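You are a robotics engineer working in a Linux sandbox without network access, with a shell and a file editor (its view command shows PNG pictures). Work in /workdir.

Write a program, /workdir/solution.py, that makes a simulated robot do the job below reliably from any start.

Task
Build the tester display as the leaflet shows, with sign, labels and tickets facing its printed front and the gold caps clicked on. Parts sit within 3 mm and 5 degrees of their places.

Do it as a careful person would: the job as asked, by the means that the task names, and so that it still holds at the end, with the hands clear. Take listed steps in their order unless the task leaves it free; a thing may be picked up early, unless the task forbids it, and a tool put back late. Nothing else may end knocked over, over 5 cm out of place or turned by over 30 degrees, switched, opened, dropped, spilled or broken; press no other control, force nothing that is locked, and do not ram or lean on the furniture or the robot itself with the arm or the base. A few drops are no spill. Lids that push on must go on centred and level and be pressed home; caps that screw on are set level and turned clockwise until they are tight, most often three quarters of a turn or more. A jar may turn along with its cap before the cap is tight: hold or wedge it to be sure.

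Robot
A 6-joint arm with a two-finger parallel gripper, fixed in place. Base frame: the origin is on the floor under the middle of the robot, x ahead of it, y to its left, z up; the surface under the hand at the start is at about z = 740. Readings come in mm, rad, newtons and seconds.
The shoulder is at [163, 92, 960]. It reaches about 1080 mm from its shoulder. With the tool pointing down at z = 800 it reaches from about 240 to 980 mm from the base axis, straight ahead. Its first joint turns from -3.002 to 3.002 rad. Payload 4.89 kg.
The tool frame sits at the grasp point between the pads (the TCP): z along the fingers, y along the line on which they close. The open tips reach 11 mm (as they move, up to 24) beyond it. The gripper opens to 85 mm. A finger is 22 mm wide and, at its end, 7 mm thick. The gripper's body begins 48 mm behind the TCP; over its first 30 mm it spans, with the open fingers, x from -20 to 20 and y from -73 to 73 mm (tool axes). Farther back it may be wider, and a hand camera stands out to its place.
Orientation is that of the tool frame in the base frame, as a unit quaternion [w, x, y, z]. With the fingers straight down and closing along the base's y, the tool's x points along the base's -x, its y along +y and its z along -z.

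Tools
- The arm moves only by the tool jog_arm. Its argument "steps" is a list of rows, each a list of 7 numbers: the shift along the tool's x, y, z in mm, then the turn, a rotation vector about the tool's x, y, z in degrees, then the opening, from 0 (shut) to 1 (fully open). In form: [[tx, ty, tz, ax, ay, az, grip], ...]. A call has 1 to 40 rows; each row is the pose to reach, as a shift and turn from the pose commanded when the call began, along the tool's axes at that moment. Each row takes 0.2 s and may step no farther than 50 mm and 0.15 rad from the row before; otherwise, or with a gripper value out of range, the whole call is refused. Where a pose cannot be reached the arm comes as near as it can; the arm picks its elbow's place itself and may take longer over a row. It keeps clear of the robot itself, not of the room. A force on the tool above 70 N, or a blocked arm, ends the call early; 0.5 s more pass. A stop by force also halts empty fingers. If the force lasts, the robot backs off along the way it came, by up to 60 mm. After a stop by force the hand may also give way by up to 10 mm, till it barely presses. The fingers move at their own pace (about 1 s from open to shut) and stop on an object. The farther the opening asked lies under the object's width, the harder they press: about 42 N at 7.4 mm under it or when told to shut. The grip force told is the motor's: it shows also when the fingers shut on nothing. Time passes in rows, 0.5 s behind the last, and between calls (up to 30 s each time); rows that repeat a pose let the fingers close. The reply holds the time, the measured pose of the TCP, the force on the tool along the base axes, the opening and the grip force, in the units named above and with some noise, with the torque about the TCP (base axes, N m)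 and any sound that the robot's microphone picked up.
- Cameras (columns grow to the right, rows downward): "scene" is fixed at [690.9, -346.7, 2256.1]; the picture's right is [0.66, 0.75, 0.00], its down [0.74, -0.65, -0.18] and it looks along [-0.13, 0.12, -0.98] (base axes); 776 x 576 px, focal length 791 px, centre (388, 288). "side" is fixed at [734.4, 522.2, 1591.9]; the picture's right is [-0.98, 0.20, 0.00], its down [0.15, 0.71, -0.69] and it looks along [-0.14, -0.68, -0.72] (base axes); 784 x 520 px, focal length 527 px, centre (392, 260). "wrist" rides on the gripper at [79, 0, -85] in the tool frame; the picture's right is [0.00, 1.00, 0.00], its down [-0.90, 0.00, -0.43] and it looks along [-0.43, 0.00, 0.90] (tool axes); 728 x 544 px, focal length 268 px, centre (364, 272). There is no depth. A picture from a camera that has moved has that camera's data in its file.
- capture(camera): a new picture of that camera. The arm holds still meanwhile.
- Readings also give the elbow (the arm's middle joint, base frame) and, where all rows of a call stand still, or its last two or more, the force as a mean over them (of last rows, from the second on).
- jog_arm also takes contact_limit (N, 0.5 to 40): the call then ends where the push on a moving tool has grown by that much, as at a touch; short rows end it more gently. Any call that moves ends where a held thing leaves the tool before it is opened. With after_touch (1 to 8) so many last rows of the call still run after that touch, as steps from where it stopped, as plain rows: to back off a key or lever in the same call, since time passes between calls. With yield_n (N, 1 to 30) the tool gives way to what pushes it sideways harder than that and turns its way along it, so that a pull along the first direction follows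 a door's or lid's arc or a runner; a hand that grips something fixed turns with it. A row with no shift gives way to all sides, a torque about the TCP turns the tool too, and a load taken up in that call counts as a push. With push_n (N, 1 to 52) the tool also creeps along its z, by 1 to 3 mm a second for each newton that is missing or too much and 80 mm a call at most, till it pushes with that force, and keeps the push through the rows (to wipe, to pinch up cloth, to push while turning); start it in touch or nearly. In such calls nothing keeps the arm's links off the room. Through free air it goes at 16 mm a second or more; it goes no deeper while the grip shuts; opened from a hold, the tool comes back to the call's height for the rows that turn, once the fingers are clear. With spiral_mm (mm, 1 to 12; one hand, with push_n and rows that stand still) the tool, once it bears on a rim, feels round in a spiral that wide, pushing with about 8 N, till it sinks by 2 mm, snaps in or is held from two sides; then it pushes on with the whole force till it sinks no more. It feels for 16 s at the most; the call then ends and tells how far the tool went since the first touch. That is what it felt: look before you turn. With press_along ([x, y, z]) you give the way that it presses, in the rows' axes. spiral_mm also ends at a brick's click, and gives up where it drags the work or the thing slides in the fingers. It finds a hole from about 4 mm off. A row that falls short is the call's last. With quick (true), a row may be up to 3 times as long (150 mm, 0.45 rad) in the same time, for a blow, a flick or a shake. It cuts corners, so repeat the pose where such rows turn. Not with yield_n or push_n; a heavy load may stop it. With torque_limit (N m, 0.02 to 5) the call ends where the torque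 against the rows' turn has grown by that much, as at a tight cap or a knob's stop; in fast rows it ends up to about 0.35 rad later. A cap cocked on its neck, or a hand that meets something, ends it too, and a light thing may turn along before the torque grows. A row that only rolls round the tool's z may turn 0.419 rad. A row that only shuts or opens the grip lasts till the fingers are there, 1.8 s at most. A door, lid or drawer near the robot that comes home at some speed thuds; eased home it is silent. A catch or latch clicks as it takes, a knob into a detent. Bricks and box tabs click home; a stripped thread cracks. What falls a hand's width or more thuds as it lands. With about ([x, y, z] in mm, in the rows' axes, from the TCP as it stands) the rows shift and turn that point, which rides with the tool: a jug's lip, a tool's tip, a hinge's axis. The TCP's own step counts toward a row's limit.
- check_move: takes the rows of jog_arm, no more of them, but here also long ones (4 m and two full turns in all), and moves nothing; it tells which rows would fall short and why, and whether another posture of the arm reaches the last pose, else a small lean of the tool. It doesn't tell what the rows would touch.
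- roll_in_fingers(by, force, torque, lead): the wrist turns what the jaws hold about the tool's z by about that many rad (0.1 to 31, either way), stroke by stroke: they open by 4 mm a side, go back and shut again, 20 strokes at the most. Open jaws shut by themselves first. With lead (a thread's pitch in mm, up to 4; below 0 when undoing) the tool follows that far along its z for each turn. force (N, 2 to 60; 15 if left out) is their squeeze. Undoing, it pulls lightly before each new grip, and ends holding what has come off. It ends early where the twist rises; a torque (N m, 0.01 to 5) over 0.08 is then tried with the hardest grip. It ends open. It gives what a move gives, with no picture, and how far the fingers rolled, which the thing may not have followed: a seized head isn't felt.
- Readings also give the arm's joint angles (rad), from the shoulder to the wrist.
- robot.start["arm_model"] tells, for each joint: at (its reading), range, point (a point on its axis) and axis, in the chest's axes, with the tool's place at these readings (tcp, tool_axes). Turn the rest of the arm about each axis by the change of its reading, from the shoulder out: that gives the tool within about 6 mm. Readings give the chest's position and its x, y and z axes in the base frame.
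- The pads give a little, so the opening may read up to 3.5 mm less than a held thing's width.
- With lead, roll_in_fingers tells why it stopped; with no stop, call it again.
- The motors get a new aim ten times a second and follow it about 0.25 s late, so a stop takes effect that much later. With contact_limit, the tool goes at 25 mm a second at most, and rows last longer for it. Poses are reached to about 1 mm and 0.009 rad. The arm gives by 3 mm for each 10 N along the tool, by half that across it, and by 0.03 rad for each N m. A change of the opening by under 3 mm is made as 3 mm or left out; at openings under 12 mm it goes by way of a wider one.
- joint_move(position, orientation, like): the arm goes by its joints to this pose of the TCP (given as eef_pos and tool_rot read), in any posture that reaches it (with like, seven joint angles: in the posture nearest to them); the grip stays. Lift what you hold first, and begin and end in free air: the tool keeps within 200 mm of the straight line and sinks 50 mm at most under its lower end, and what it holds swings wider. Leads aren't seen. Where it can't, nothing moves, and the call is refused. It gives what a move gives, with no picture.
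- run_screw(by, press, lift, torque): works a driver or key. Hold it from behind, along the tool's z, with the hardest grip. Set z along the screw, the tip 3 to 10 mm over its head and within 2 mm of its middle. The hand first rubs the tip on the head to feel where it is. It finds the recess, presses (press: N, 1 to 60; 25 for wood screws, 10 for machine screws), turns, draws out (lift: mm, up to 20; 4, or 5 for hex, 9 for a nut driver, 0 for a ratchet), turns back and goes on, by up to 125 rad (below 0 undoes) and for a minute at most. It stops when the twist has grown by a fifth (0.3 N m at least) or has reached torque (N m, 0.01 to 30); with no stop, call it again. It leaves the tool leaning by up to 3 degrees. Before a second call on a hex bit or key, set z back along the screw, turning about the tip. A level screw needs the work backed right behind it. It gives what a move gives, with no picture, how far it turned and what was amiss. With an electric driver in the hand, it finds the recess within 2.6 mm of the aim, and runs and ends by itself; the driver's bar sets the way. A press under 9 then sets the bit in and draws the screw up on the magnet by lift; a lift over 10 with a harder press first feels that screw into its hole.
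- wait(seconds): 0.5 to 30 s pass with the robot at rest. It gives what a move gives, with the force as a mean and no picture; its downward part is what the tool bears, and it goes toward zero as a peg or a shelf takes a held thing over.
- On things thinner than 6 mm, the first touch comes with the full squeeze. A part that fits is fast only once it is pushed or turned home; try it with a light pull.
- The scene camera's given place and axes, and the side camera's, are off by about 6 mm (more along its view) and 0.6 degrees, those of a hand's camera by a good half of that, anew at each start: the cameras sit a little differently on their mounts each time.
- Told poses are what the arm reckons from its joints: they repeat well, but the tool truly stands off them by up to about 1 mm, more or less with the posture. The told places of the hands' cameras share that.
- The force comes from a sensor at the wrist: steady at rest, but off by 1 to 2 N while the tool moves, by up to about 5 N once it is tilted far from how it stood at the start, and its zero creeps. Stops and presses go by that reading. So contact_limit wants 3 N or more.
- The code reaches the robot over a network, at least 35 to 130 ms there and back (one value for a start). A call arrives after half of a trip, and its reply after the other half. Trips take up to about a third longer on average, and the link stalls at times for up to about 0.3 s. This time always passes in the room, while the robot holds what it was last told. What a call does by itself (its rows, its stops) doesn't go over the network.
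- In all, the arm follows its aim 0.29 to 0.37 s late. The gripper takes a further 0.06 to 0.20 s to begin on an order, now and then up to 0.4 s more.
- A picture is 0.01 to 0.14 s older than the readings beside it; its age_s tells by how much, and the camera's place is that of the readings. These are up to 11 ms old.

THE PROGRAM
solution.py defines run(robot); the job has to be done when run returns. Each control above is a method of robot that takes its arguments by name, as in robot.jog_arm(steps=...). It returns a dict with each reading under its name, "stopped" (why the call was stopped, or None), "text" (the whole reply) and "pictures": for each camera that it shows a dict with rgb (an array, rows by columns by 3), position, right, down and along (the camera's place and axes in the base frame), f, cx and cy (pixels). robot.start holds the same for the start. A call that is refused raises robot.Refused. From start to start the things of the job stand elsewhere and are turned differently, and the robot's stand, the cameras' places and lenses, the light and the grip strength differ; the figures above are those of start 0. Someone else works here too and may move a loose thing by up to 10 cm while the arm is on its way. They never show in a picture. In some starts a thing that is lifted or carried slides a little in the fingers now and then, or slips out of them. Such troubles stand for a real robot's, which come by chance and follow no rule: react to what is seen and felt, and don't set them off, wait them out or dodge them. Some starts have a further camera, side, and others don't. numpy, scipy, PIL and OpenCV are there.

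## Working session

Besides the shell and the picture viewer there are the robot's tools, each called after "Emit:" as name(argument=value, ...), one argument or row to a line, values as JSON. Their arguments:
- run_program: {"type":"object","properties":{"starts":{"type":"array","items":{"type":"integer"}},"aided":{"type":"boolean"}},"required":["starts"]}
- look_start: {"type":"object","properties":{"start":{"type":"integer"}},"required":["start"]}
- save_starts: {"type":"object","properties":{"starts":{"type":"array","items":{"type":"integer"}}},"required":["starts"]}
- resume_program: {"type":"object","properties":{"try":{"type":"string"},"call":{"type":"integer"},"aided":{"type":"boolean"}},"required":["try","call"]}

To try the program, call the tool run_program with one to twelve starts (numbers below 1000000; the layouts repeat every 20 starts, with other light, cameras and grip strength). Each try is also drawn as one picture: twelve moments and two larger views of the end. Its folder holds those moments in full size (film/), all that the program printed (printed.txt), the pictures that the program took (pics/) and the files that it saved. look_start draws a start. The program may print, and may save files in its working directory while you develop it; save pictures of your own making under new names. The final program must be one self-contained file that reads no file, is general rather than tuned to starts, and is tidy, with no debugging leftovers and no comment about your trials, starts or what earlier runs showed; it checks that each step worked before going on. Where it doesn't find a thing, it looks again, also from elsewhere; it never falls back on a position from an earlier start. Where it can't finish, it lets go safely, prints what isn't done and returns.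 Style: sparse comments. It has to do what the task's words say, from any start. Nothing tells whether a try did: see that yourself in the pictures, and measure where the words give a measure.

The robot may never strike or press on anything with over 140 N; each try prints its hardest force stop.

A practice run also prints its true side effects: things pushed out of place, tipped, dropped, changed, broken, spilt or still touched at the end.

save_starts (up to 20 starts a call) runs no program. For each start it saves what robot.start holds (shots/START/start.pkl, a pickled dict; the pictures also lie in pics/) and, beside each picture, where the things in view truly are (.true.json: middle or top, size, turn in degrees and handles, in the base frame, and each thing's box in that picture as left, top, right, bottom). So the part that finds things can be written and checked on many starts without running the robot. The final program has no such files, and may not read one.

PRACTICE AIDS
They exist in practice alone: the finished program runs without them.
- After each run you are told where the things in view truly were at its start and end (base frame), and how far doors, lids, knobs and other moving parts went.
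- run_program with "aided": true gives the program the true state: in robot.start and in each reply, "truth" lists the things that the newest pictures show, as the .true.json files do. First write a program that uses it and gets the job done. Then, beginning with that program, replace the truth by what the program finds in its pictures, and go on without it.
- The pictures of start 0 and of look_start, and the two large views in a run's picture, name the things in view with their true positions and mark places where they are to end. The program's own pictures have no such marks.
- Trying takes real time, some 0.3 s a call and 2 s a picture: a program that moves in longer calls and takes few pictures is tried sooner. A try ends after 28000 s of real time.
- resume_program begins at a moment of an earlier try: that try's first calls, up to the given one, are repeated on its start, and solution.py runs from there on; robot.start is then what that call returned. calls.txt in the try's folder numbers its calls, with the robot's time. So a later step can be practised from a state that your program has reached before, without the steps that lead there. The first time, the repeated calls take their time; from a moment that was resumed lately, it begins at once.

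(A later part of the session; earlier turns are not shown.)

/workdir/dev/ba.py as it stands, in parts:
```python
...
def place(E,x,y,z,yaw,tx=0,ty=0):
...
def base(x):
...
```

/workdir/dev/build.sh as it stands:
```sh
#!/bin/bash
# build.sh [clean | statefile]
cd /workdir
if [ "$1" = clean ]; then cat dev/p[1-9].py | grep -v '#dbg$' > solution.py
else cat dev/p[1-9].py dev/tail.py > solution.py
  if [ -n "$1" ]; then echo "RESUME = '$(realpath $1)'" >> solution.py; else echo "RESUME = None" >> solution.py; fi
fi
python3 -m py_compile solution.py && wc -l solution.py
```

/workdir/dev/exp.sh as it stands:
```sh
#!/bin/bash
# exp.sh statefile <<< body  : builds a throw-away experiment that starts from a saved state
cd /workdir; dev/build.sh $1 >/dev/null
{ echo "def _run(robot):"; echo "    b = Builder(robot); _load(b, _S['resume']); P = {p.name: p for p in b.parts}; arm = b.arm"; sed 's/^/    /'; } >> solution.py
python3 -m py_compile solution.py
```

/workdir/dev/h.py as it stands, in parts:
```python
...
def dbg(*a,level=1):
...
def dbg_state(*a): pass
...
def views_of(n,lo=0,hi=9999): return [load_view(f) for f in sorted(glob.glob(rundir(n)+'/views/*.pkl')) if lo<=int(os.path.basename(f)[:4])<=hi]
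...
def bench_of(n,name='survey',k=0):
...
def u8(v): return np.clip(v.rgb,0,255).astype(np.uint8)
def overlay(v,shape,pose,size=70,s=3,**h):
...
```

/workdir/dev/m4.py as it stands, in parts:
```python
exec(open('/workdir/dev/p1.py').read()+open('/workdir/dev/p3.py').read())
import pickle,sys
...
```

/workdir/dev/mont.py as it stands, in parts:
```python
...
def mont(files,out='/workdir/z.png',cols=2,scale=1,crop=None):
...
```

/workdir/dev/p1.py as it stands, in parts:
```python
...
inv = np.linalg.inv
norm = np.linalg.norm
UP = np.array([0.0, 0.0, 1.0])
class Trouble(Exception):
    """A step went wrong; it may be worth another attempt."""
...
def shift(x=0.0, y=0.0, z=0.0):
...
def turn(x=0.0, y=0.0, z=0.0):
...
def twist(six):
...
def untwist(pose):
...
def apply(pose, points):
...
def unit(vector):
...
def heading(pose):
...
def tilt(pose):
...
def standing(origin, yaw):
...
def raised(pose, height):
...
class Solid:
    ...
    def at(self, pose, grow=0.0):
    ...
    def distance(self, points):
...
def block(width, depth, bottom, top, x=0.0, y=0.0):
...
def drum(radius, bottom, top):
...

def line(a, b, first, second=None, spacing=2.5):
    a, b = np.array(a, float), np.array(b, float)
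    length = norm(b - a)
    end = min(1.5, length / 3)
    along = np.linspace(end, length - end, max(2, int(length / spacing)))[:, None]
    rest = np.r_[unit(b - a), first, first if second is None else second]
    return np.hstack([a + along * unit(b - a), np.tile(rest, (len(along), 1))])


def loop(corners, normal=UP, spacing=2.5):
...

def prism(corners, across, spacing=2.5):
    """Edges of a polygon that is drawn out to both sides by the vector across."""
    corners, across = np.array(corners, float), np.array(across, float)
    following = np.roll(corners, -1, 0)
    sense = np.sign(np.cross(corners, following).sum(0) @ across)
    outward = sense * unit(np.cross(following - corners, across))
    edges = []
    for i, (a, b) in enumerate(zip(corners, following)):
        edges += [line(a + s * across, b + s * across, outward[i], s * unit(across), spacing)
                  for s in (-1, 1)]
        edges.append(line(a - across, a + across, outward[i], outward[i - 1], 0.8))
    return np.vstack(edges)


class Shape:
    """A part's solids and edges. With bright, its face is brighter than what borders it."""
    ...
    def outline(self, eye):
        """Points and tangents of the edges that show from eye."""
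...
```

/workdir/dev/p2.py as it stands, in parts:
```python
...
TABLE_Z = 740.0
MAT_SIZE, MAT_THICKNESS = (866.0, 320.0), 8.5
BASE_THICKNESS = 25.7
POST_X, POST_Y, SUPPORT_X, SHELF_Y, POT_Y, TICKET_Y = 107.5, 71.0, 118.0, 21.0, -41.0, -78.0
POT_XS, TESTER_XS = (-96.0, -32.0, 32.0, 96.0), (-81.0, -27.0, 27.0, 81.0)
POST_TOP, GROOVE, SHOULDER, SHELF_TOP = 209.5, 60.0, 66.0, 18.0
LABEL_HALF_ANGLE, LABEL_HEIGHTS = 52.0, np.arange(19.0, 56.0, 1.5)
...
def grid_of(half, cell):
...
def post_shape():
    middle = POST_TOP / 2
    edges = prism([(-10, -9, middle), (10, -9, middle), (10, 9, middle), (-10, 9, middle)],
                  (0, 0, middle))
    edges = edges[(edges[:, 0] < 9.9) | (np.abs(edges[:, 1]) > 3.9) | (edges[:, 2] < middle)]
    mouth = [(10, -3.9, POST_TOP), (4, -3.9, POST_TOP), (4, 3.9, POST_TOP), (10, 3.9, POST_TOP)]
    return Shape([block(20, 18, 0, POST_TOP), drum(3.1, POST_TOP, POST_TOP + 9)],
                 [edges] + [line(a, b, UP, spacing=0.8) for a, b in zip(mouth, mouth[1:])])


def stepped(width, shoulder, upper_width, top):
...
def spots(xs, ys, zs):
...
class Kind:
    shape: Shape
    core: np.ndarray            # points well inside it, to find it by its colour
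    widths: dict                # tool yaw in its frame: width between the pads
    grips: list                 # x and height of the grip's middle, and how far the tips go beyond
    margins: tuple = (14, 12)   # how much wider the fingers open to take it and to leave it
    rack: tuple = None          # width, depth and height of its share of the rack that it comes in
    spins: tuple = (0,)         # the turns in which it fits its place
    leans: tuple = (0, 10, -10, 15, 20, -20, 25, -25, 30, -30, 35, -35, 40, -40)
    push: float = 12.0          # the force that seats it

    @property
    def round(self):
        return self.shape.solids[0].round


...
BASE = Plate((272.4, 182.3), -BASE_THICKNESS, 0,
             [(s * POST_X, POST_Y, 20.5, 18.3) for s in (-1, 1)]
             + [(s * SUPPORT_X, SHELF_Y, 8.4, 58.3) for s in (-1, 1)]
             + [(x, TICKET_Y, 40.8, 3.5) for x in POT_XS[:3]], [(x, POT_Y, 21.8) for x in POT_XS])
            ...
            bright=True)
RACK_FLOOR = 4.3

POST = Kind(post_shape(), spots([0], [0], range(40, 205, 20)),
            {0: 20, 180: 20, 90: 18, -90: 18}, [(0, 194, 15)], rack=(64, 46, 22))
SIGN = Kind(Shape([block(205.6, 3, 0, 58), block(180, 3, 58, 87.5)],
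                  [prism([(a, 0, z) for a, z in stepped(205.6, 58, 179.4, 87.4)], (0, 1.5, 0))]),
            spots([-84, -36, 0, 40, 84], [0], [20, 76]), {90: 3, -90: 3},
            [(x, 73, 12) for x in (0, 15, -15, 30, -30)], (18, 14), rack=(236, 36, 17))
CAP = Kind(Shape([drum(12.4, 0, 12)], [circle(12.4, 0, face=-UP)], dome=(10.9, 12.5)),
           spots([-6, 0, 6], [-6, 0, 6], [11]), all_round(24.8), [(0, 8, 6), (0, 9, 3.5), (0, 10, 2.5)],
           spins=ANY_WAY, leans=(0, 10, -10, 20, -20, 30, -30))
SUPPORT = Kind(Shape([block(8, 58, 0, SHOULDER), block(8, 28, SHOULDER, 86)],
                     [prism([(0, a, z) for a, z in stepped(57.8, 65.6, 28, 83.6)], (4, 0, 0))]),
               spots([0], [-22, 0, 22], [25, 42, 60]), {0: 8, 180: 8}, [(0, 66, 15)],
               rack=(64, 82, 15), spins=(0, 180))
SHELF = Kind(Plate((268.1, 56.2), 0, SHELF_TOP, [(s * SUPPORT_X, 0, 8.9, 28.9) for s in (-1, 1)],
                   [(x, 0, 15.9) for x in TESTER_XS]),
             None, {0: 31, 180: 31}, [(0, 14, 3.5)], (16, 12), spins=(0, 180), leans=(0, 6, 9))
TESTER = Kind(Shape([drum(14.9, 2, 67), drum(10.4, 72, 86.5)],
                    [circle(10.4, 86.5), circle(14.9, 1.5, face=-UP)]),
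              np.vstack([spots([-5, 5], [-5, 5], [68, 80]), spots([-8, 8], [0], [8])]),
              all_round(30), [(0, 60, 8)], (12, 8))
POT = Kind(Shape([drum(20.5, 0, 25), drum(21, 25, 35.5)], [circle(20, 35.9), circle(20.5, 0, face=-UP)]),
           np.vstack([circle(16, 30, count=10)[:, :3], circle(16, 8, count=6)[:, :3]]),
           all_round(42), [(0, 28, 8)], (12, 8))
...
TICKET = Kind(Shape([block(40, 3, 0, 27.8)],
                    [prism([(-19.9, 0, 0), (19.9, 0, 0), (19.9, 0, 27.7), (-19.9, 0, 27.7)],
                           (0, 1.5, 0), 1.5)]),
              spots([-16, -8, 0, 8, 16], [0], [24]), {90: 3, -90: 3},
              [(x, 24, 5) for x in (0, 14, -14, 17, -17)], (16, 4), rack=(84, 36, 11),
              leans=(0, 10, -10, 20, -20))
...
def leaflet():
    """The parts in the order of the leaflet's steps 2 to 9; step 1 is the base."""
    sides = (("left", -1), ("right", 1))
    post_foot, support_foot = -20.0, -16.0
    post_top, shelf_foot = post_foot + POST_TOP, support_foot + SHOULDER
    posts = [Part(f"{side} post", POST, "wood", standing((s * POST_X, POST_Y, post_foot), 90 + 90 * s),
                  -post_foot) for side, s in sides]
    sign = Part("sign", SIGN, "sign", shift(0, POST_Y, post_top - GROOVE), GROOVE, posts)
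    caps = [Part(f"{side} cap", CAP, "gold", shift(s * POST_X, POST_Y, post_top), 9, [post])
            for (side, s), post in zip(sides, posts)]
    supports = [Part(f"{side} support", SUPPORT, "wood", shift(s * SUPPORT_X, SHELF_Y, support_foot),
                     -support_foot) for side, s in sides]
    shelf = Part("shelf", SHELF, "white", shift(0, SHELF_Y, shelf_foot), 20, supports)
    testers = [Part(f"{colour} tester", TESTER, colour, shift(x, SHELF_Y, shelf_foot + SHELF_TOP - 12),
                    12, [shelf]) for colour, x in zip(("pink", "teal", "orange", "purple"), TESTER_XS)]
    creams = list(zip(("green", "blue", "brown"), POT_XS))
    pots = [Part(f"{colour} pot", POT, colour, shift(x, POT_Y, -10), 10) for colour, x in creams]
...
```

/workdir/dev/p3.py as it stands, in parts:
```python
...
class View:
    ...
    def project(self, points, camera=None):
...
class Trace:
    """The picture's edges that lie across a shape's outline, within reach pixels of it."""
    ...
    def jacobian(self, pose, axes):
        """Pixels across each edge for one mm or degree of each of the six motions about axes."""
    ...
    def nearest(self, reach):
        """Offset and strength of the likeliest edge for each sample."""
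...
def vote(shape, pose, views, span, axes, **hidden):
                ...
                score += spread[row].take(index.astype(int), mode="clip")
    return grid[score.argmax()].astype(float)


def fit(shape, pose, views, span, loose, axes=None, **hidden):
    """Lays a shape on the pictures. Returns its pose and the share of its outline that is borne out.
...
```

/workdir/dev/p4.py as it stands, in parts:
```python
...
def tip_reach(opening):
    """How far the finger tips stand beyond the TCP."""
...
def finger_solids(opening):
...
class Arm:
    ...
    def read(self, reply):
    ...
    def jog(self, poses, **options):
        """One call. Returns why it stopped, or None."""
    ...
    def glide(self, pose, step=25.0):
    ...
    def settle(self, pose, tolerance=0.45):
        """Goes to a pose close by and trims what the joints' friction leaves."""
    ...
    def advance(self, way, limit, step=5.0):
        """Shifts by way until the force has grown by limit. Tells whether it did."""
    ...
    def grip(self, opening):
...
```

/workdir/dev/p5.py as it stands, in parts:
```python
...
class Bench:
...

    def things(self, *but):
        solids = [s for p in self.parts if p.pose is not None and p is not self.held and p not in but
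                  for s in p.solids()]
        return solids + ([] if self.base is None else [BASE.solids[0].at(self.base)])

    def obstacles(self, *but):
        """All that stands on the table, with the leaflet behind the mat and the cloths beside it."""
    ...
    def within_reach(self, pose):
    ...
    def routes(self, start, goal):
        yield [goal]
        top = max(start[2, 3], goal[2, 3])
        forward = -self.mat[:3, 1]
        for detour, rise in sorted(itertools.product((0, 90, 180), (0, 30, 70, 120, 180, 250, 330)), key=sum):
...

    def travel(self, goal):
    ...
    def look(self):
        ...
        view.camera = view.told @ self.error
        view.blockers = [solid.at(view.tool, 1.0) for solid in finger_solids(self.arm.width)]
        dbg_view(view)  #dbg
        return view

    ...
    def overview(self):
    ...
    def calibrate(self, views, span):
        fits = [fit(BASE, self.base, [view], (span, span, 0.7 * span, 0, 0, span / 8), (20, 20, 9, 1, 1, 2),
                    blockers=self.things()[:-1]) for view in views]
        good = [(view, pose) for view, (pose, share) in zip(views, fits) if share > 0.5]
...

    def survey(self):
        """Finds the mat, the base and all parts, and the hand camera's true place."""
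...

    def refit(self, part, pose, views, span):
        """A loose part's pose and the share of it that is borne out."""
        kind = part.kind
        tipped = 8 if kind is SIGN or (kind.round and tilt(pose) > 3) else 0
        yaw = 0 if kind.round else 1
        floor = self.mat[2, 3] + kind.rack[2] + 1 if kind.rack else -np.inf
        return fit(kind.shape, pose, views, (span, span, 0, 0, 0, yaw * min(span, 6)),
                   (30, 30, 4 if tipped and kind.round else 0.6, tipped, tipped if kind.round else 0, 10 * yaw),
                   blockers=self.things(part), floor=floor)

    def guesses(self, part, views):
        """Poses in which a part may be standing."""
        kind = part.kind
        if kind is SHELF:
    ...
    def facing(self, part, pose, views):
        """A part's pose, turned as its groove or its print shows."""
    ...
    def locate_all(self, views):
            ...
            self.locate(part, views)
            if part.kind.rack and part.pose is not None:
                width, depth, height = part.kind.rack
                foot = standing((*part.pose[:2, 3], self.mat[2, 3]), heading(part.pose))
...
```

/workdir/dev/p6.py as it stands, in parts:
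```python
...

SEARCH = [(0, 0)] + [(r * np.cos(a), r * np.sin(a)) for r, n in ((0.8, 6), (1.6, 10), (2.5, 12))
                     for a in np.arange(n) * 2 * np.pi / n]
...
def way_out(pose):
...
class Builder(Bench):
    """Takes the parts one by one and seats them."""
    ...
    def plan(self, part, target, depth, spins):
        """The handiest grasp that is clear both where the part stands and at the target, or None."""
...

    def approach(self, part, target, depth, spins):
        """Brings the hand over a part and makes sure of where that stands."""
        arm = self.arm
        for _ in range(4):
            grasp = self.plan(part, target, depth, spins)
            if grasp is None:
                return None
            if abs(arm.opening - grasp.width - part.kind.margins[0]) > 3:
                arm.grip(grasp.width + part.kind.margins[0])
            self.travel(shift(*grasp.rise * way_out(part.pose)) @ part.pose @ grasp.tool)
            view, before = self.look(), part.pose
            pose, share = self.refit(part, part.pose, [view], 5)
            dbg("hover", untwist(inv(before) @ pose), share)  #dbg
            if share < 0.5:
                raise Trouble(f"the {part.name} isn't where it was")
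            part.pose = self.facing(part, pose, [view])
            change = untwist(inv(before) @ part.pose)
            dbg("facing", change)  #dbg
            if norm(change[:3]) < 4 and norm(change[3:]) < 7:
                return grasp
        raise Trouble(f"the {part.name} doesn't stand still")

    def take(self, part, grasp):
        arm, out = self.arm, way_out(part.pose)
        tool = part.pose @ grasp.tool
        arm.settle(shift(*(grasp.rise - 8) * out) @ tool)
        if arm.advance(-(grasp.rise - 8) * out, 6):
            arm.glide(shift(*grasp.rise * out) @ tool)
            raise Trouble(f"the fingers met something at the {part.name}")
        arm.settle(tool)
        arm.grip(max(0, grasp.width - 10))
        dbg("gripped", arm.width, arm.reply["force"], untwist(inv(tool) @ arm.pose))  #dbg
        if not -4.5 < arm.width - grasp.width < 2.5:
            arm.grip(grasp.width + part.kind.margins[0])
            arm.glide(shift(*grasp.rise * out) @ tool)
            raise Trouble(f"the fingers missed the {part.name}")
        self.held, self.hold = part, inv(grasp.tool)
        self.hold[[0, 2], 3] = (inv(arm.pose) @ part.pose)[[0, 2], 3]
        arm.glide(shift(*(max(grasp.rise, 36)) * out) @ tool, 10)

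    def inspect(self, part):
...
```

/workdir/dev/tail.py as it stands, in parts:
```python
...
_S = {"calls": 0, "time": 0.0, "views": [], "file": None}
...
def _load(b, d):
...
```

View /workdir/z.png

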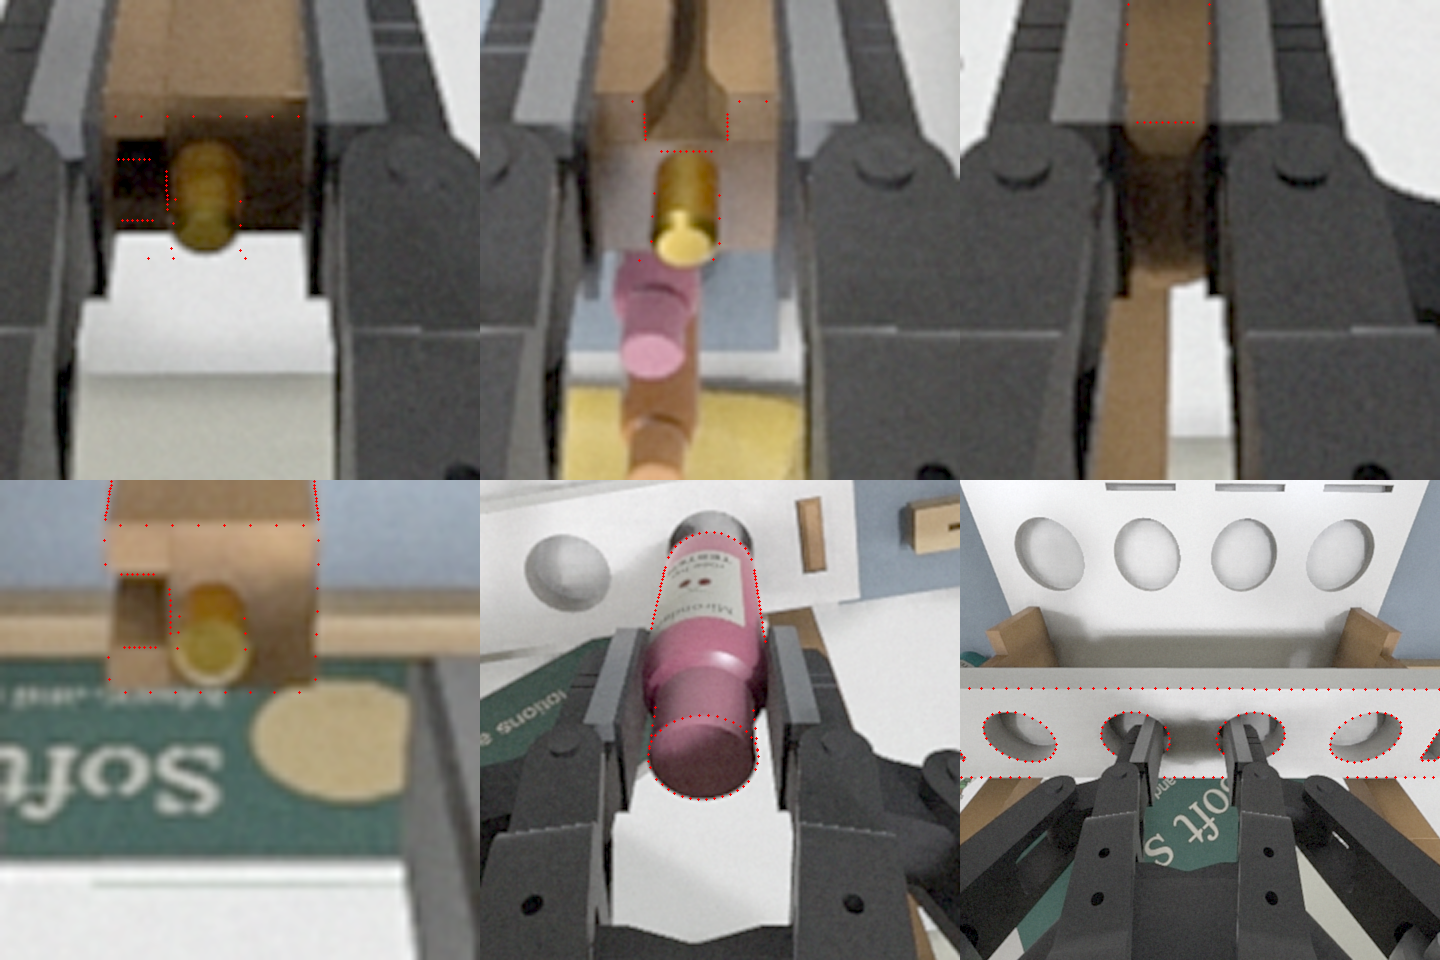

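```bash
cd /workdir
python3 - <<'E'
s=open('dev/p1.py').read()
s=s.replace('''def line(a, b, first, second=None, spacing=2.5):
    a, b = np.array(a, float), np.array(b, float)
    length = norm(b - a)
    end = min(1.5, length / 3)
    along = np.linspace(end, length - end, max(2, int(length / spacing)))[:, None]''','''def line(a, b, first, second=None, spacing=None):
    a, b = np.array(a, float), np.array(b, float)
    length = norm(b - a)
    end = min(1.5, length / 4)
    count = max(2, int(length / spacing)) if spacing else int(7 + 1.4 * np.sqrt(length))
    along = np.linspace(end, length - end, count)[:, None]''')
s=s.replace("def prism(corners, across, spacing=2.5):","def prism(corners, across):")
s=s.replace('''        edges += [line(a + s * across, b + s * across, outward[i], s * unit(across), spacing)
                  for s in (-1, 1)]
        edges.append(line(a - across, a + across, outward[i], outward[i - 1], 0.8))''','''        edges += [line(a + s * across, b + s * across, outward[i], s * unit(across)) for s in (-1, 1)]
        edges.append(line(a - across, a + across, outward[i], outward[i - 1]))''')
open('dev/p1.py','w').write(s)
s=open('dev/p2.py').read()
s=s.replace("(866.0, 320.0), 8.5","(866.0, 320.0), 9.0").replace("BASE_THICKNESS = 25.7","BASE_THICKNESS = 26.0").replace("209.5, 60.0, 66.0, 18.0","210.0, 60.0, 66.0, 18.0").replace("RACK_FLOOR = 4.3","RACK_FLOOR = 4.0")
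s=s.replace("line(a, b, UP, spacing=0.8) for","line(a, b, UP) for").replace("(0, 1.5, 0), 1.5)])","(0, 1.5, 0))])")
s=s.replace("post_foot, support_foot = -20.0, -16.0","post_foot = support_foot = -18.0")
open('dev/p2.py','w').write(s)
E
cat > dev/dims.py <<'E'
def dims(name,make,d0,pose,views,loose=(9,9,9,5,5,5),span=(3,3,3,0,0,0),**h):
    d=np.array(d0,float); pose,q=fit(make(*d),pose,views,span,loose,**h)
    for it in range(7):
        reach=2.5 if it<3 else 1.3
        T=[Trace(v,make(*d),pose,4,**h) for v in views]; J=[];O=[];S=[]
        for t in T:
            if not len(t.points): continue
            cols=[]
            for k in range(len(d)):
                e=d.copy(); e[k]+=.01; P=make(*e).outline(apply(inv(pose),t.view.camera[:3,3]))[0]
                nn=P[((t.points[:,None]-P[None])**2).sum(2).argmin(1)]
                cols.append(np.clip(((t.view.project(apply(pose,nn))-t.pixels)*t.normals).sum(1)/.01,-5,5))
            J.append(np.c_[t.jacobian(pose,pose),np.array(cols).T]); o,s=t.nearest(reach); O.append(o); S.append(s)
        J=np.vstack(J);O=np.hstack(O);S=np.hstack(S); st=np.zeros(J.shape[1]); K=np.diag(np.r_[1/np.maximum(loose,1e-4)**2,np.ones(len(d))*.3])
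        for _ in range(5):
            w=S**2/(1+(3*(O-J@st)/reach)**2); st=np.linalg.solve(J.T*w@J+K,J.T*w@O)
        pose=pose@twist(st[:6]); d+=st[6:]
    print(name,'dims',d,'share',[round(float(fit(make(*d),pose,[v],[0]*6,[0]*6,**h)[1]),2) for v in views])
    return pose,make(*d)
E
cat > dev/t7.py <<'E'
exec(open('dev/h.py').read()); exec(open('dev/dims.py').read())
b=bench_of(10,'before_left_cap'); V=views_of(11)
def sign(W,th,w,H,gw,g0,g1): 
    c=[(-gw/2,-1.5,g0),(gw/2,-1.5,g0),(gw/2,-1.5,g1),(-gw/2,-1.5,g1)]
    return Shape([block(W,3,0,th),block(w,3,th,H)],[prism([(a,0,z) for a,z in stepped(W,th,w,H)],(0,1.5,0))]+[line(p,q,(0,-1,0)) for p,q in zip(c,c[1:]+c[:1])])
d0=(206,58,182,88,178,2,86)
best=max((fit(sign(*d0),b.base@shift(5,72,102)@turn(y=a)@shift(z=-44),V[:3],(8,6,8,0,0,0),(9,9,9,5,5,5)) for a in range(-46,-30,2)),key=lambda f:f[1]); print(best[1],untwist(inv(b.base)@best[0]))
pose,S=dims('sign',sign,d0,best[0],V[:3]+V[5:])
mont([overlay(V[0],S,pose,135,3),overlay(V[2],S,pose,135,3)],'z.png')
def post(H,pr,pt,gx,gm,w,dd,gl):
    e=prism([(-w,-dd,H/2),(w,-dd,H/2),(w,dd,H/2),(-w,dd,H/2)],(0,0,H/2)); e=e[~((e[:,0]>w-.1)&(abs(e[:,1])<gm)&(e[:,2]>H-.1))]
    return Shape([block(2*w,2*dd,0,H),drum(pr,H,pt)],[e,line((w,-gm,H),(gx,-gm,H),UP),line((w,gm,H),(gx,gm,H),UP),line((gx,-gm,H),(gx,gm,H),UP),line((w,-2,gl),(w,2,gl),(1,0,0))])
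p,_=dims('post',post,(210,3.1,219,4,3.9,10,9,150),b.P['left post'].pose@shift(z=-1),[V[0],V[1],V[3]],loose=(.5,.5,3,2,2,1),floor=776); print(untwist(inv(b.base)@p))
E
python3 dev/t7.py
```

```text
0.6838995568685377 [ 38.01  71.89  69.87  -0.1  -43.55   0.2 ]
sign dims [205.22  56.04 183.01  86.04 179.34   0.12  83.99] share [0.78, 0.88, 0.81, 0.8]
post dims [209.87   2.97 219.     3.92   3.82   9.82   8.86 150.16] share [0.92, 0.92, 0.91]
[-106.85   70.08  -19.03   -0.23   -0.15    0.14]
```

View /workdir/z.png

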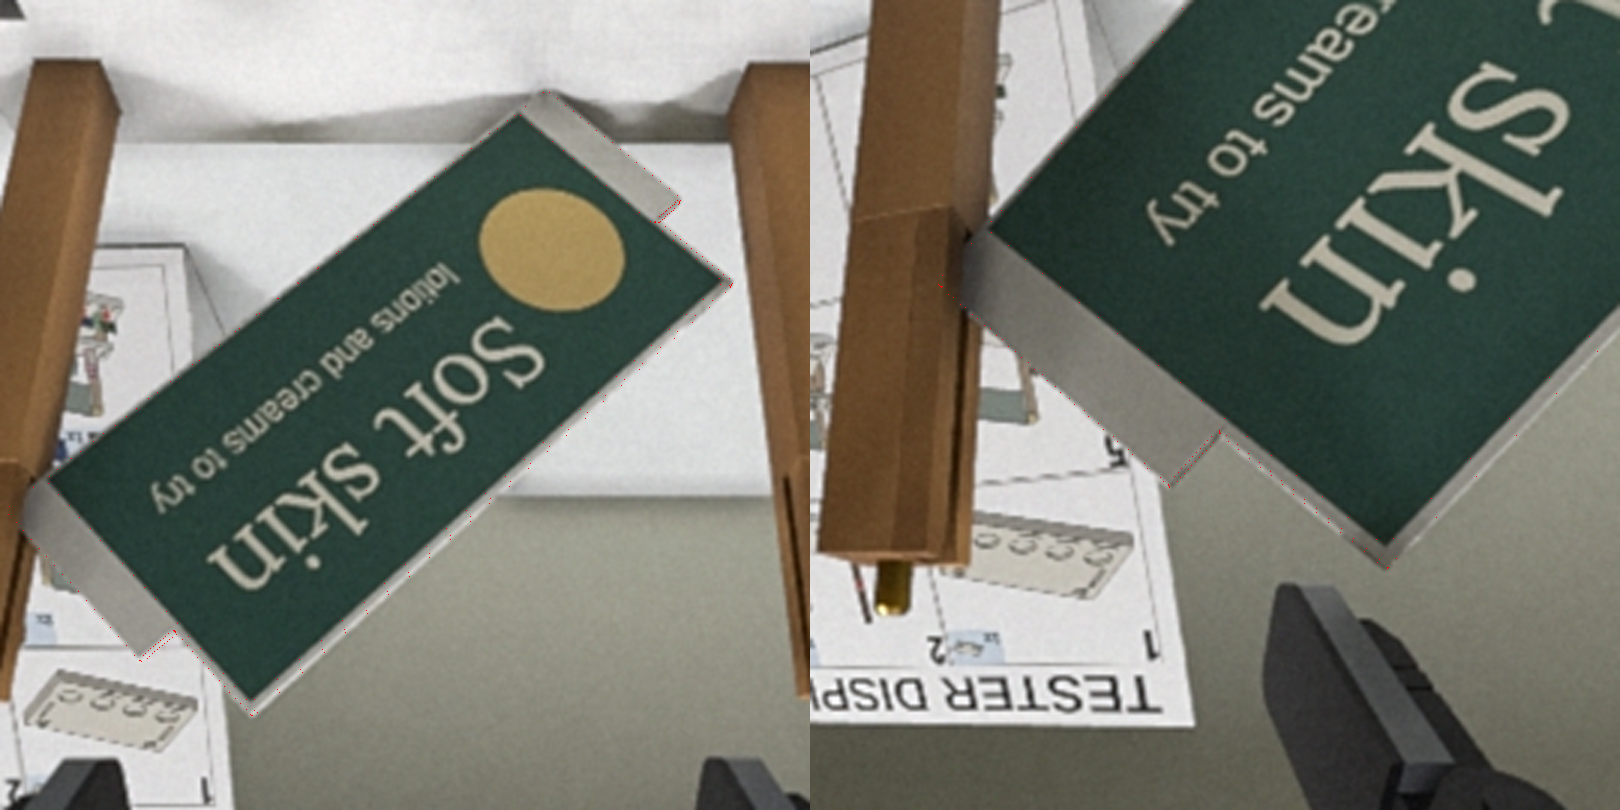

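```bash
cd /workdir; python3 - <<'E'
s=open('dev/p2.py').read()
a=s.index("SIGN = Kind("); b=s.index("CAP = Kind(")
s=s[:a]+'''SIGN = Kind(Shape([block(206, 3, 0, 58), block(184, 3, 58, 88)],
                  [prism([(a, 0, z) for a, z in stepped(205.6, 58, 183.6, 88)], (0, 1.5, 0)),
                   loop([(-90, -1.5, 2), (90, -1.5, 2), (90, -1.5, 86), (-90, -1.5, 86)], (0, -1, 0), None)]),
            spots([-84, -36, 0, 40, 84], [0], [20, 76]), {90: 3, -90: 3},
            [(x, 70, 15) for x in (0, 15, -15, 30, -30)], (18, 14), rack=(236, 36, 17))
'''+s[b:]
s=s.replace("    push: float = 12.0          # the force that seats it\n","")
open('dev/p2.py','w').write(s)
s=open('dev/p3.py').read()
s=s.replace("    return grid[score.argmax()].astype(float)","""    score *= 1 - 0.03 * norm(grid / np.maximum(span, 1e-6), axis=1)
    return grid[score.argmax()].astype(float)""")
open('dev/p3.py','w').write(s)

s=open('dev/p5.py').read()
a=s.index("    def refit(self"); b=s.index("    def guesses(self")
s=s[:a]+'''    def refit(self, part, pose, views, span):
        """A loose part's pose and the share of it that is borne out."""
        kind = part.kind
        loose = np.array([30, 30, 0.6, 0, 0, 0 if kind.round else 10])
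        if kind is SIGN and len(views) > 2:
            loose[3] = 3
        if kind.round and tilt(pose) > 3:
            loose[2:5] = 4, 8, 8
        floor = self.mat[2, 3] + kind.rack[2] + 1 if kind.rack else -np.inf
        return fit(kind.shape, pose, views, (span, span, 0, 0, 0, min(span, loose[5], 6)), loose,
                   blockers=self.things(part), floor=floor)

'''+s[b:]
s=s.replace('''    def things(self, *but):
        solids = [s for p in self.parts if p.pose is not None and p is not self.held and p not in but
                  for s in p.solids()]
        return solids + ([] if self.base is None else [BASE.solids[0].at(self.base)])
''','''    def things(self, *but):
        solids = [s for p in self.parts if p.pose is not None and p is not self.held and p not in but
                  for s in p.solids()]
        return solids + ([] if self.base is None or BASE in but else [BASE.solids[0].at(self.base)])
''').replace("blockers=self.things()[:-1])","blockers=self.things(BASE))")
s=s.replace('''        view.blockers = [solid.at(view.tool, 1.0) for solid in finger_solids(self.arm.width)]
''','''        view.blockers = [solid.at(view.tool, 0.3) for solid in finger_solids(self.arm.width + 1.2)]
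''')
s=s.replace('''        yield [goal]
        top = max(start[2, 3], goal[2, 3])
''','''        yield [goal]
        top = max(start[2, 3], goal[2, 3])
''')
open('dev/p5.py','w').write(s)

s=open('dev/p6.py').read()
a=s.index("    def approach(self")
s=s[:a]+'''    def approach(self, part, target, depth, spins):
        """Brings the hand over a part and makes sure of where that stands."""
        arm = self.arm
        for _ in range(4):
            grasp = self.plan(part, target, depth, spins)
            if grasp is None:
                return None
            if abs(arm.opening - grasp.width - part.kind.margins[0]) > 3:
                arm.grip(grasp.width + part.kind.margins[0])
            over = shift(*grasp.rise * way_out(part.pose)) @ part.pose @ grasp.tool
            views = []
            if part.kind in (SIGN, TICKET):
                self.travel(self.within_reach(shift(*15 * UP - 60 * part.pose[:3, 1]) @ over))
                views.append(self.look())
            self.travel(over)
            views.append(self.look())
            before = part.pose
            pose, share = self.refit(part, before, views, 5)
            dbg("hover", untwist(inv(before) @ pose), share, [self.refit(part, pose, [v], 0)[1] for v in views])  #dbg
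            if share < 0.5:
                raise Trouble(f"the {part.name} isn't where it was")
            part.pose = self.facing(part, pose, views)
            change = untwist(inv(before) @ part.pose)
            if part.kind in (POT, TESTER): dbg("facing", change[5])  #dbg
            if norm(change[:3]) < 4 and norm(change[3:]) < 7:
                return grasp
        raise Trouble(f"the {part.name} doesn't stand still")

    def take(self, part, grasp):
        arm, out = self.arm, way_out(part.pose)
        tool = part.pose @ grasp.tool
        arm.settle(shift(*(grasp.rise - 8) * out) @ tool)
        if arm.advance(-(grasp.rise - 8) * out, 6):
            arm.glide(shift(*grasp.rise * out) @ tool)
            raise Trouble(f"the fingers met something at the {part.name}")
        arm.settle(tool)
        error = untwist(inv(arm.pose) @ tool) * (1, 0, 1, 0, 1, 0)
        arm.grip(0)
        dbg("gripped", arm.width, arm.reply["force"], untwist(inv(tool) @ arm.pose))  #dbg
        if not -4.5 < arm.width - grasp.width < 2.5:
            arm.grip(grasp.width + part.kind.margins[0])
            arm.glide(shift(*grasp.rise * out) @ tool)
            raise Trouble(f"the fingers missed the {part.name}")
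        self.held, self.hold = part, twist(error) @ inv(grasp.tool)
        try:
            arm.glide(shift(*36 * out) @ tool, 10)
        except Trouble:
            dbg("LOST at lift", arm.reply["stopped"], arm.width); self.look()  #dbg
            arm.advance(tool[:3, 3] - arm.aim[:3, 3], 3)
            dbg("  lowered to", untwist(inv(tool) @ arm.pose))  #dbg
            self.held = None
            arm.grip(grasp.width + part.kind.margins[0])
            arm.glide(shift(*grasp.rise * out) @ tool)
            raise

    def feel_hold(self, view):
        """Updates how the part sits in the fingers. Tells by how much it has slid."""
        part, before = self.held, view.tool @ self.hold
        pads = view.tool @ shift(z=tip_reach(self.arm.width) - 10)
        pose, share = fit(part.kind.shape, before, [view], np.zeros(6), (0.6, 0.4, 0.6, 0.4, 0.4, 0.4), pads)
        slid, better = fit(part.kind.shape, before, [view], (6, 0, 14, 0, 8, 0), (9, 0.4, 9, 0.4, 9, 0.4), pads)
        dbg("in hand", untwist(inv(pads) @ pose @ inv(before) @ pads), share, "wide", untwist(inv(pads) @ slid @ inv(before) @ pads), better, self.arm.width)  #dbg
        if better > share + 0.06:
            pose, share = slid, better
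            dbg("SLID")  #dbg
        if share < 0.5:
            raise Trouble(f"the {part.name} isn't in the fingers as it should be")
        if part.kind.round:
            turned = self.facing(part, pose, [view])
            if part.kind in (POT, TESTER): dbg("in hand facing", untwist(inv(pose) @ turned)[5])  #dbg
            pose = turned if abs(untwist(inv(pose) @ turned)[5]) < 20 else pose
        self.hold, part.pose = inv(view.tool) @ pose, pose
        change = untwist(inv(before) @ pose)
        return max(norm(change[:3]), norm(change[3:5]))

    def follow_base(self, view):
        hiding = self.held.solids() if self.held else []
        base, share = fit(BASE, self.base, [view], (3, 3, 0, 0, 0, 0.5), (5, 5, 1, 0, 0, 1),
                          blockers=self.things(BASE) + hiding)
        dbg("base", untwist(inv(self.base) @ base), share)  #dbg
        if share < 0.5:
            raise Trouble("the base isn't where it was")
        for part in self.parts:
            if part.done:
                part.pose = base @ inv(self.base) @ part.pose
        self.base = base

    def seen_in_place(self, part, views, span=0.0):
        tipping = {POST: 2.6, SUPPORT: 2.0}.get(part.kind, 0)
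        loose = (0.3 + span, 0.3 + span, 0.5 + span, 0.5 + tipping, 0.5 + tipping, 0 if part.kind.round else 1)
        hiding = self.held.solids() if self.held else []
        floor = apply(self.base @ part.place, part.depth * UP)[2] if part.kind not in (SIGN, CAP, SHELF) else 0
        return fit(part.kind.shape, part.pose, views, (span, span, span, tipping, tipping, 0), loose,
                   blockers=self.things(part) + hiding, floor=floor + 0.5)

    def line_up(self, part, spin):
        """Holds the part over its place and looks at both. Returns the place."""
        aside = shift(y=-60, z=12) if part.kind is SIGN else shift()
        for _ in range(3):
            self.travel(raised(self.target(part) @ aside @ spin @ inv(self.hold), part.depth + 18))
            view = self.look()
            slid = self.feel_hold(view)
            self.follow_base(view)
            for host in part.hosts:
                pose, share = self.seen_in_place(host, [view], 1.0 * (host.kind is SHELF))
                dbg("host", host.name, untwist(inv(self.base @ host.place) @ pose), share)  #dbg
                if share > 0.5:
                    host.pose = pose
            if slid < 3:
                return self.target(part) @ spin
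        raise Trouble(f"the {part.name} keeps sliding")

    def height_over(self, target):
        return (self.arm.pose @ self.hold)[2, 3] - target[2, 3]

    def seat(self, part, target, depth, offsets):
        """Lowers the part into its place, trying beside it where it meets the rim."""
        arm = self.arm
        for dx, dy in offsets:
            seated = target @ shift(dx, dy) @ inv(self.hold)
            arm.settle(raised(seated, depth + 3))
            touched = arm.advance(-(depth + 7) * UP, 4)
            short = self.height_over(target)
            dbg("descent", (dx, dy), touched, short, arm.reply["force"], arm.reply["moment"], arm.reply.get("heard"), untwist(inv(seated) @ arm.pose))  #dbg
            if 1.2 < short < depth - 2.5 and part.kind is not CAP:
                arm.advance(-(short + 6) * UP, 12, 3)
                short = self.height_over(target)
                dbg("push", short, arm.reply["force"])  #dbg
            if short < (4 if part.kind is CAP else 1.8):
                return touched
            arm.glide(raised(arm.aim, depth + 3 - short), 10)
        return False

    def seat_sign(self, sign, target):
        """Feels for both grooves at once; a tab that sits up shows by the torque on the hand."""
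        arm, offset = self.arm, 0.0
        arm.glide(raised(target @ inv(self.hold), sign.depth + 22))
        for _ in range(5):
            seated = target @ shift(offset) @ inv(self.hold)
            arm.settle(raised(seated, sign.depth + 12))
            arm.jog([arm.aim] * 3)
            free = np.array(arm.reply["moment"])
            touched = arm.advance(-16 * UP, 3, 2)
            torque = (arm.reply["moment"] - free) @ target[:3, 1]
            dbg("sign entry", offset, touched, self.height_over(target), arm.reply["force"], torque)  #dbg
            if not touched and abs(torque) < 0.1:
                touched = arm.advance(-(sign.depth - 1) * UP, 5)
                dbg("sign down", touched, self.height_over(target), arm.reply["force"], (arm.reply["moment"] - free) @ target[:3, 1])  #dbg
                if touched and abs(self.height_over(target)) < 2:
                    return True
                break
            arm.glide(raised(seated, sign.depth + 12), 10)
            offset += 0.7 * np.sign(torque)
        arm.glide(raised(seated, sign.depth + 22), 10)
        return False

    def click_on(self):
        """Pushes a cap home, by the fingers' grip or else from above. Tells whether it snapped."""
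        self.arm.advance(-14 * UP, 26, 2)
        dbg("click", self.arm.reply.get("heard"), self.arm.reply["force"], list(self.arm.reply))  #dbg
        return "snap" in self.arm.reply["text"]

    def let_go(self, grasp, pose):
        arm, part = self.arm, self.held
        part.pose, self.held = pose, None
        arm.grip(grasp.width + part.kind.margins[1])
        arm.glide(raised(arm.aim, grasp.rise), 10)

    def free_spots(self, part):
        """Places on the mat with room to set a part down, the roomiest first."""
        x, y = grid_of(np.array(MAT_SIZE) / 2 - 45, 20)
        points = apply(self.mat, np.c_[x.ravel(), y.ravel(), np.full(x.size, 10)])
        room = np.min([solid.distance(points) for solid in self.obstacles(part)], axis=0)
        worth = np.minimum(room, 75) - 0.03 * norm(points - part.pose[:3, 3], axis=1) - 0.05 * y.ravel()
        return [standing(points[i] - 10 * UP, heading(self.base)) for i in np.argsort(-worth)[:30:6]]

    def set_down(self, grasp, pose):
        part = self.held
        self.travel(raised(pose @ inv(self.hold), 20))
        self.feel_hold(self.look())
        self.arm.glide(raised(pose @ inv(self.hold), 8))
        self.arm.advance(-12 * UP, 3)
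        self.let_go(grasp, pose)

    def turn_round(self, part):
        """Stands a part on a free spot, facing the front as nearly as the hand allows."""
        for spin, spot in itertools.product((0, 40, -40, 90, -90), self.free_spots(part)):
            grasp = self.approach(part, spot @ turn(z=spin), 0, (0,))
            if grasp:
                self.take(part, grasp)
                return self.set_down(grasp, spot @ turn(z=spin))
        raise Trouble(f"the hand can't get at the {part.name}")

    def install(self, part):
        for _ in range(3):
            grasp = self.approach(part, self.target(part), part.depth, part.kind.spins)
            if grasp or not part.kind.round:
                break
            self.turn_round(part)
        if grasp is None:
            raise Trouble(f"the hand can't get at the {part.name}")
        self.take(part, grasp)
        spin = turn(z=grasp.spin)
        for offsets in (SEARCH[:7], SEARCH[:17], SEARCH):
            target = self.line_up(part, spin)
            dbg_state(self, "inspected " + part.name)  #dbg
            if self.seat_sign(part, target) if part.kind is SIGN else self.seat(part, target, part.depth, offsets):
                break
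        else:
            raise Trouble(f"the {part.name} doesn't go in")
        if part.kind is CAP:
            self.click_on()
        self.let_go(grasp, target @ inv(spin))
        part.done = True
        view = self.look()
        pose, share = self.seen_in_place(part, [view], 1.5)
        dbg("SEEN", part.name, untwist(inv(self.base @ part.place) @ self.facing(part, pose, [view])), share)  #dbg
        if share > 0.5:
            part.pose = pose


def run(robot):
    builder = Builder(robot)
    if "resume" in _S: _load(builder, _S["resume"])  #dbg
    else:  #dbg
     builder.survey()
    for part in builder.parts:
        for attempt in range(3):
            if part.done:
                break
            builder.arm.jog([builder.arm.aim])  #dbg
            dbg_state(builder, "before " + part.name)  #dbg
            try:
                builder.install(part)
            except Trouble as trouble:
                dbg("TROUBLE", trouble)  #dbg
                print(trouble)
                if builder.held:
                    builder.look()
                    if "left the tool" not in str(trouble):
                        return
                    builder.held = None
                builder.arm.grip(85)
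                builder.locate_all(builder.overview())
                if any(p.pose is None for p in builder.parts):
                    return
'''
s=s.replace("SEARCH = [(0, 0)]","SEARCH = [(0.0, 0.0)]")
open('dev/p6.py','w').write(s)
s=open('dev/p5.py').read()
s=s.replace('''            if part.kind.rack and part.pose is not None:
''','''            if part.kind.rack and part.pose is not None and len(self.racks) < 8:
''')
open('dev/p5.py','w').write(s)
E
cat > dev/log.sh <<'E'
#!/bin/bash
# log.sh rundir-glob [from-pattern] : compact level-1 log
for d in /workdir/runs/$1*; do echo "== $(basename $d)"; grep -v '^2 ' $d/dbg.txt | sed -n "/${2:-plan}/,\$p" | sed 's/^1 \(#[0-9]*\) t=[0-9]* c=[0-9]*/\1/; s/  */ /g; s/\[ /[/g; s/ \]/]/g; s/-0\. /0 /g; s/ 0\. / 0 /g' | cut -c1-${W:-170}; done
E
chmod +x dev/log.sh; dev/build.sh
```

```text
1523 solution.py
```

Emit:
run_program(
  starts=[0],
  aided=true,
)

```text
start 0: the program ran to its end; ended at 226 s after 110 calls; force stops 0; side effects: display finial1 is still touched; picture: runs/012_start0/film.png
truly, at the start (base frame, mm): shelf support middle [786.0, 143.0, 796.0], turned -135.0 degrees; grooved post middle [853.0, 76.0, 862.0], turned -135.0 degrees; shelf support middle [744.0, 100.0, 796.0], turned -135.0 degrees; grooved post middle [811.0, 33.0, 862.0], turned -135.0 degrees; display shelf middle [491.0, -184.0, 758.0], turned -134.0 degrees; header sign middle [873.0, -78.0, 797.0], turned -135.0 degrees; pink tester middle [419.0, -522.0, 793.0], turned -127.0 degrees; teal tester middle [511.0, -430.0, 793.0], turned -147.0 degrees; orange tester middle [373.0, -568.0, 793.0], turned -120.0 degrees; purple tester middle [465.0, -476.0, 793.0], turned -141.0 degrees; green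 cream pot middle [299.0, -414.0, 767.0], turned 32.0 degrees; green name ticket middle [267.0, -327.0, 767.0], turned -135.0 degrees; blue cream pot middle [444.0, -594.0, 762.0], turned 81.0 degrees; blue name ticket middle [214.0, -380.0, 767.0], turned -135.0 degrees; brown cream pot middle [359.0, -474.0, 767.0], turned 76.0 degrees; brown name ticket middle [320.0, -274.0, 767.0], turned -135.0 degrees
truly, at the end (base frame, mm): shelf support middle [786.0, 143.0, 796.0], turned -135.0 degrees; grooved post middle [591.0, -373.0, 867.0], turned 45.0 degrees; shelf support middle [744.0, 100.0, 796.0], turned -135.0 degrees; grooved post middle [744.0, -221.0, 866.0], turned -135.0 degrees; display shelf middle [491.0, -184.0, 758.0], turned -134.0 degrees; header sign middle [667.0, -298.0, 951.0], turned -135.0 degrees; pink tester middle [419.0, -522.0, 793.0], turned -127.0 degrees; teal tester middle [511.0, -430.0, 793.0], turned -147.0 degrees; orange tester middle [373.0, -568.0, 793.0], turned -120.0 degrees; purple tester middle [465.0, -476.0, 793.0], turned -141.0 degrees; green cream pot middle [299.0, -414.0, 767.0], turned 32.0 degrees; green name ticket middle [267.0, -327.0, 767.0], turned -135.0 degrees; blue cream pot middle [444.0, -594.0, 762.0], turned 81.0 degrees; blue name ticket middle [214.0, -380.0, 767.0], turned -135.0 degrees; brown cream pot middle [359.0, -474.0, 767.0], turned 76.0 degrees; brown name ticket middle [320.0, -274.0, 767.0], turned -135.0 degrees
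the left cap isn't in the fingers as it should be
```

```bash
cd /workdir; dev/log.sh 012; python3 - <<'E'
exec(open('dev/h.py').read())
V=views_of(12,85)
mont([u8(v)[:500,114:614] for v in V[-6:]],'z.png',cols=3,scale=1); print([v.n for v in V])
E
```

```text
== 012_start0
#30 plan left post [0 0 0 0] 0.00
#34 hover [0.02 -0.02 -0.02 0 0 -0.24] 0.94 [0.94]
#34 groove 0.00
#38 gripped 20.10 [-0.10 0.00 0.10] [-0.33 0.11 0.21 0.09 0.21 0.17]
#41 in hand [-0.39 -0.13 0.29 -0.1 -0.31 -0.] 0.85 wide [-1.17 -0.16 1.31 -0.1 -0.18 -0.04] 0.83 20.10
#41 base [-0.02 0.1 -0.15 0 0 0.] 1.00
#43 descent [0.00 0.00] True -0.82 [0.40 -0.20 -0.30] [-0.11 -0.11 0.02] None [-0.06 -0.31 0.83 -0.27 0.07 -0.13]
#46 groove 0.00
#46 SEEN left post [-0.27 0.4 -1.87 -0.11 -0.02 0.17] 0.94
#47 plan right post [90 0 0 0] 0.90
#49 hover [-0.31 -0.46 -0.12 0 0 -0.6] 0.97 [0.97]
#49 groove 0.87
#55 gripped 18.00 [-0.40 -0.10 0.10] [-0.11 -0.07 -0.21 0.09 -0.21 0.21]
#59 in hand [-0.79 -0.45 -0.45 -0.16 -0.01 -0.03] 0.97 wide [1.27 0.03 11.53 0.08 -1.42 -0.03] 0.53 18.00
#59 base [-0.03 0.19 0.23 0 0 0.02] 1.00
#64 descent [0.00 0.00] True -0.90 [-0.20 0.20 -0.30] [-0.05 -0.04 0.03] None [-0.06 -0.51 0.9 -0.07 0.03 -0.09]
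#67 groove 1.16
#67 SEEN right post [-0.46 -0.07 -0.28 0.04 0.24 -0.16] 0.97
#68 plan sign [90 0 0 0] 0.00
#74 hover [0.7 0.15 -0.07 0 0 0.04] 0.88 [0.88 0.94]
#84 gripped 2.70 [-0.50 0.80 0.00] [-0.16 0.79 0.76 0.02 -0.3 -0.26]
#87 in hand [-0.62 -0.33 0.08 -0.11 0.16 -0.05] 0.84 wide [-1.22 -0.26 -1.83 -0.08 0.32 -0.06] 0.83 2.70
#87 base [0. -0.4 0.19 0 0 -0.04] 0.98
#87 host left post [-0.31 0.27 -1.87 0.68 0.76 -0.03] 0.89
#87 host right post [-0.3 -0.17 -0.41 0.03 0.24 -0.48] 0.92
#91 sign entry 0.00 False 55.50 [-0.40 0.00 0.10] -0.02
#92 sign down True -0.30 [0.10 -0.10 0.30] -0.05
#95 SEEN sign [1.22 0.24 -0.65 0.04 0.04 0.36] 0.95
#96 plan left cap [80 0 0 0] 0.99
#99 hover [-0.23 0.1 -0.1 0 0. 0.] 1.00 [1.00]
#106 gripped 24.90 [0.00 -0.20 0.20] [-0.08 0.13 0.39 -0.15 -0.29 -0.04]
#109 in hand [0.15 0.15 0.09 -0.02 0.01 -0.] 0.30 wide [-3.21 -0.12 -5.22 0.02 1.82 0.] 0.25 22.80
#109 TROUBLE the left cap isn't in the fingers as it should be
[87, 95, 99, 109, 110]
```

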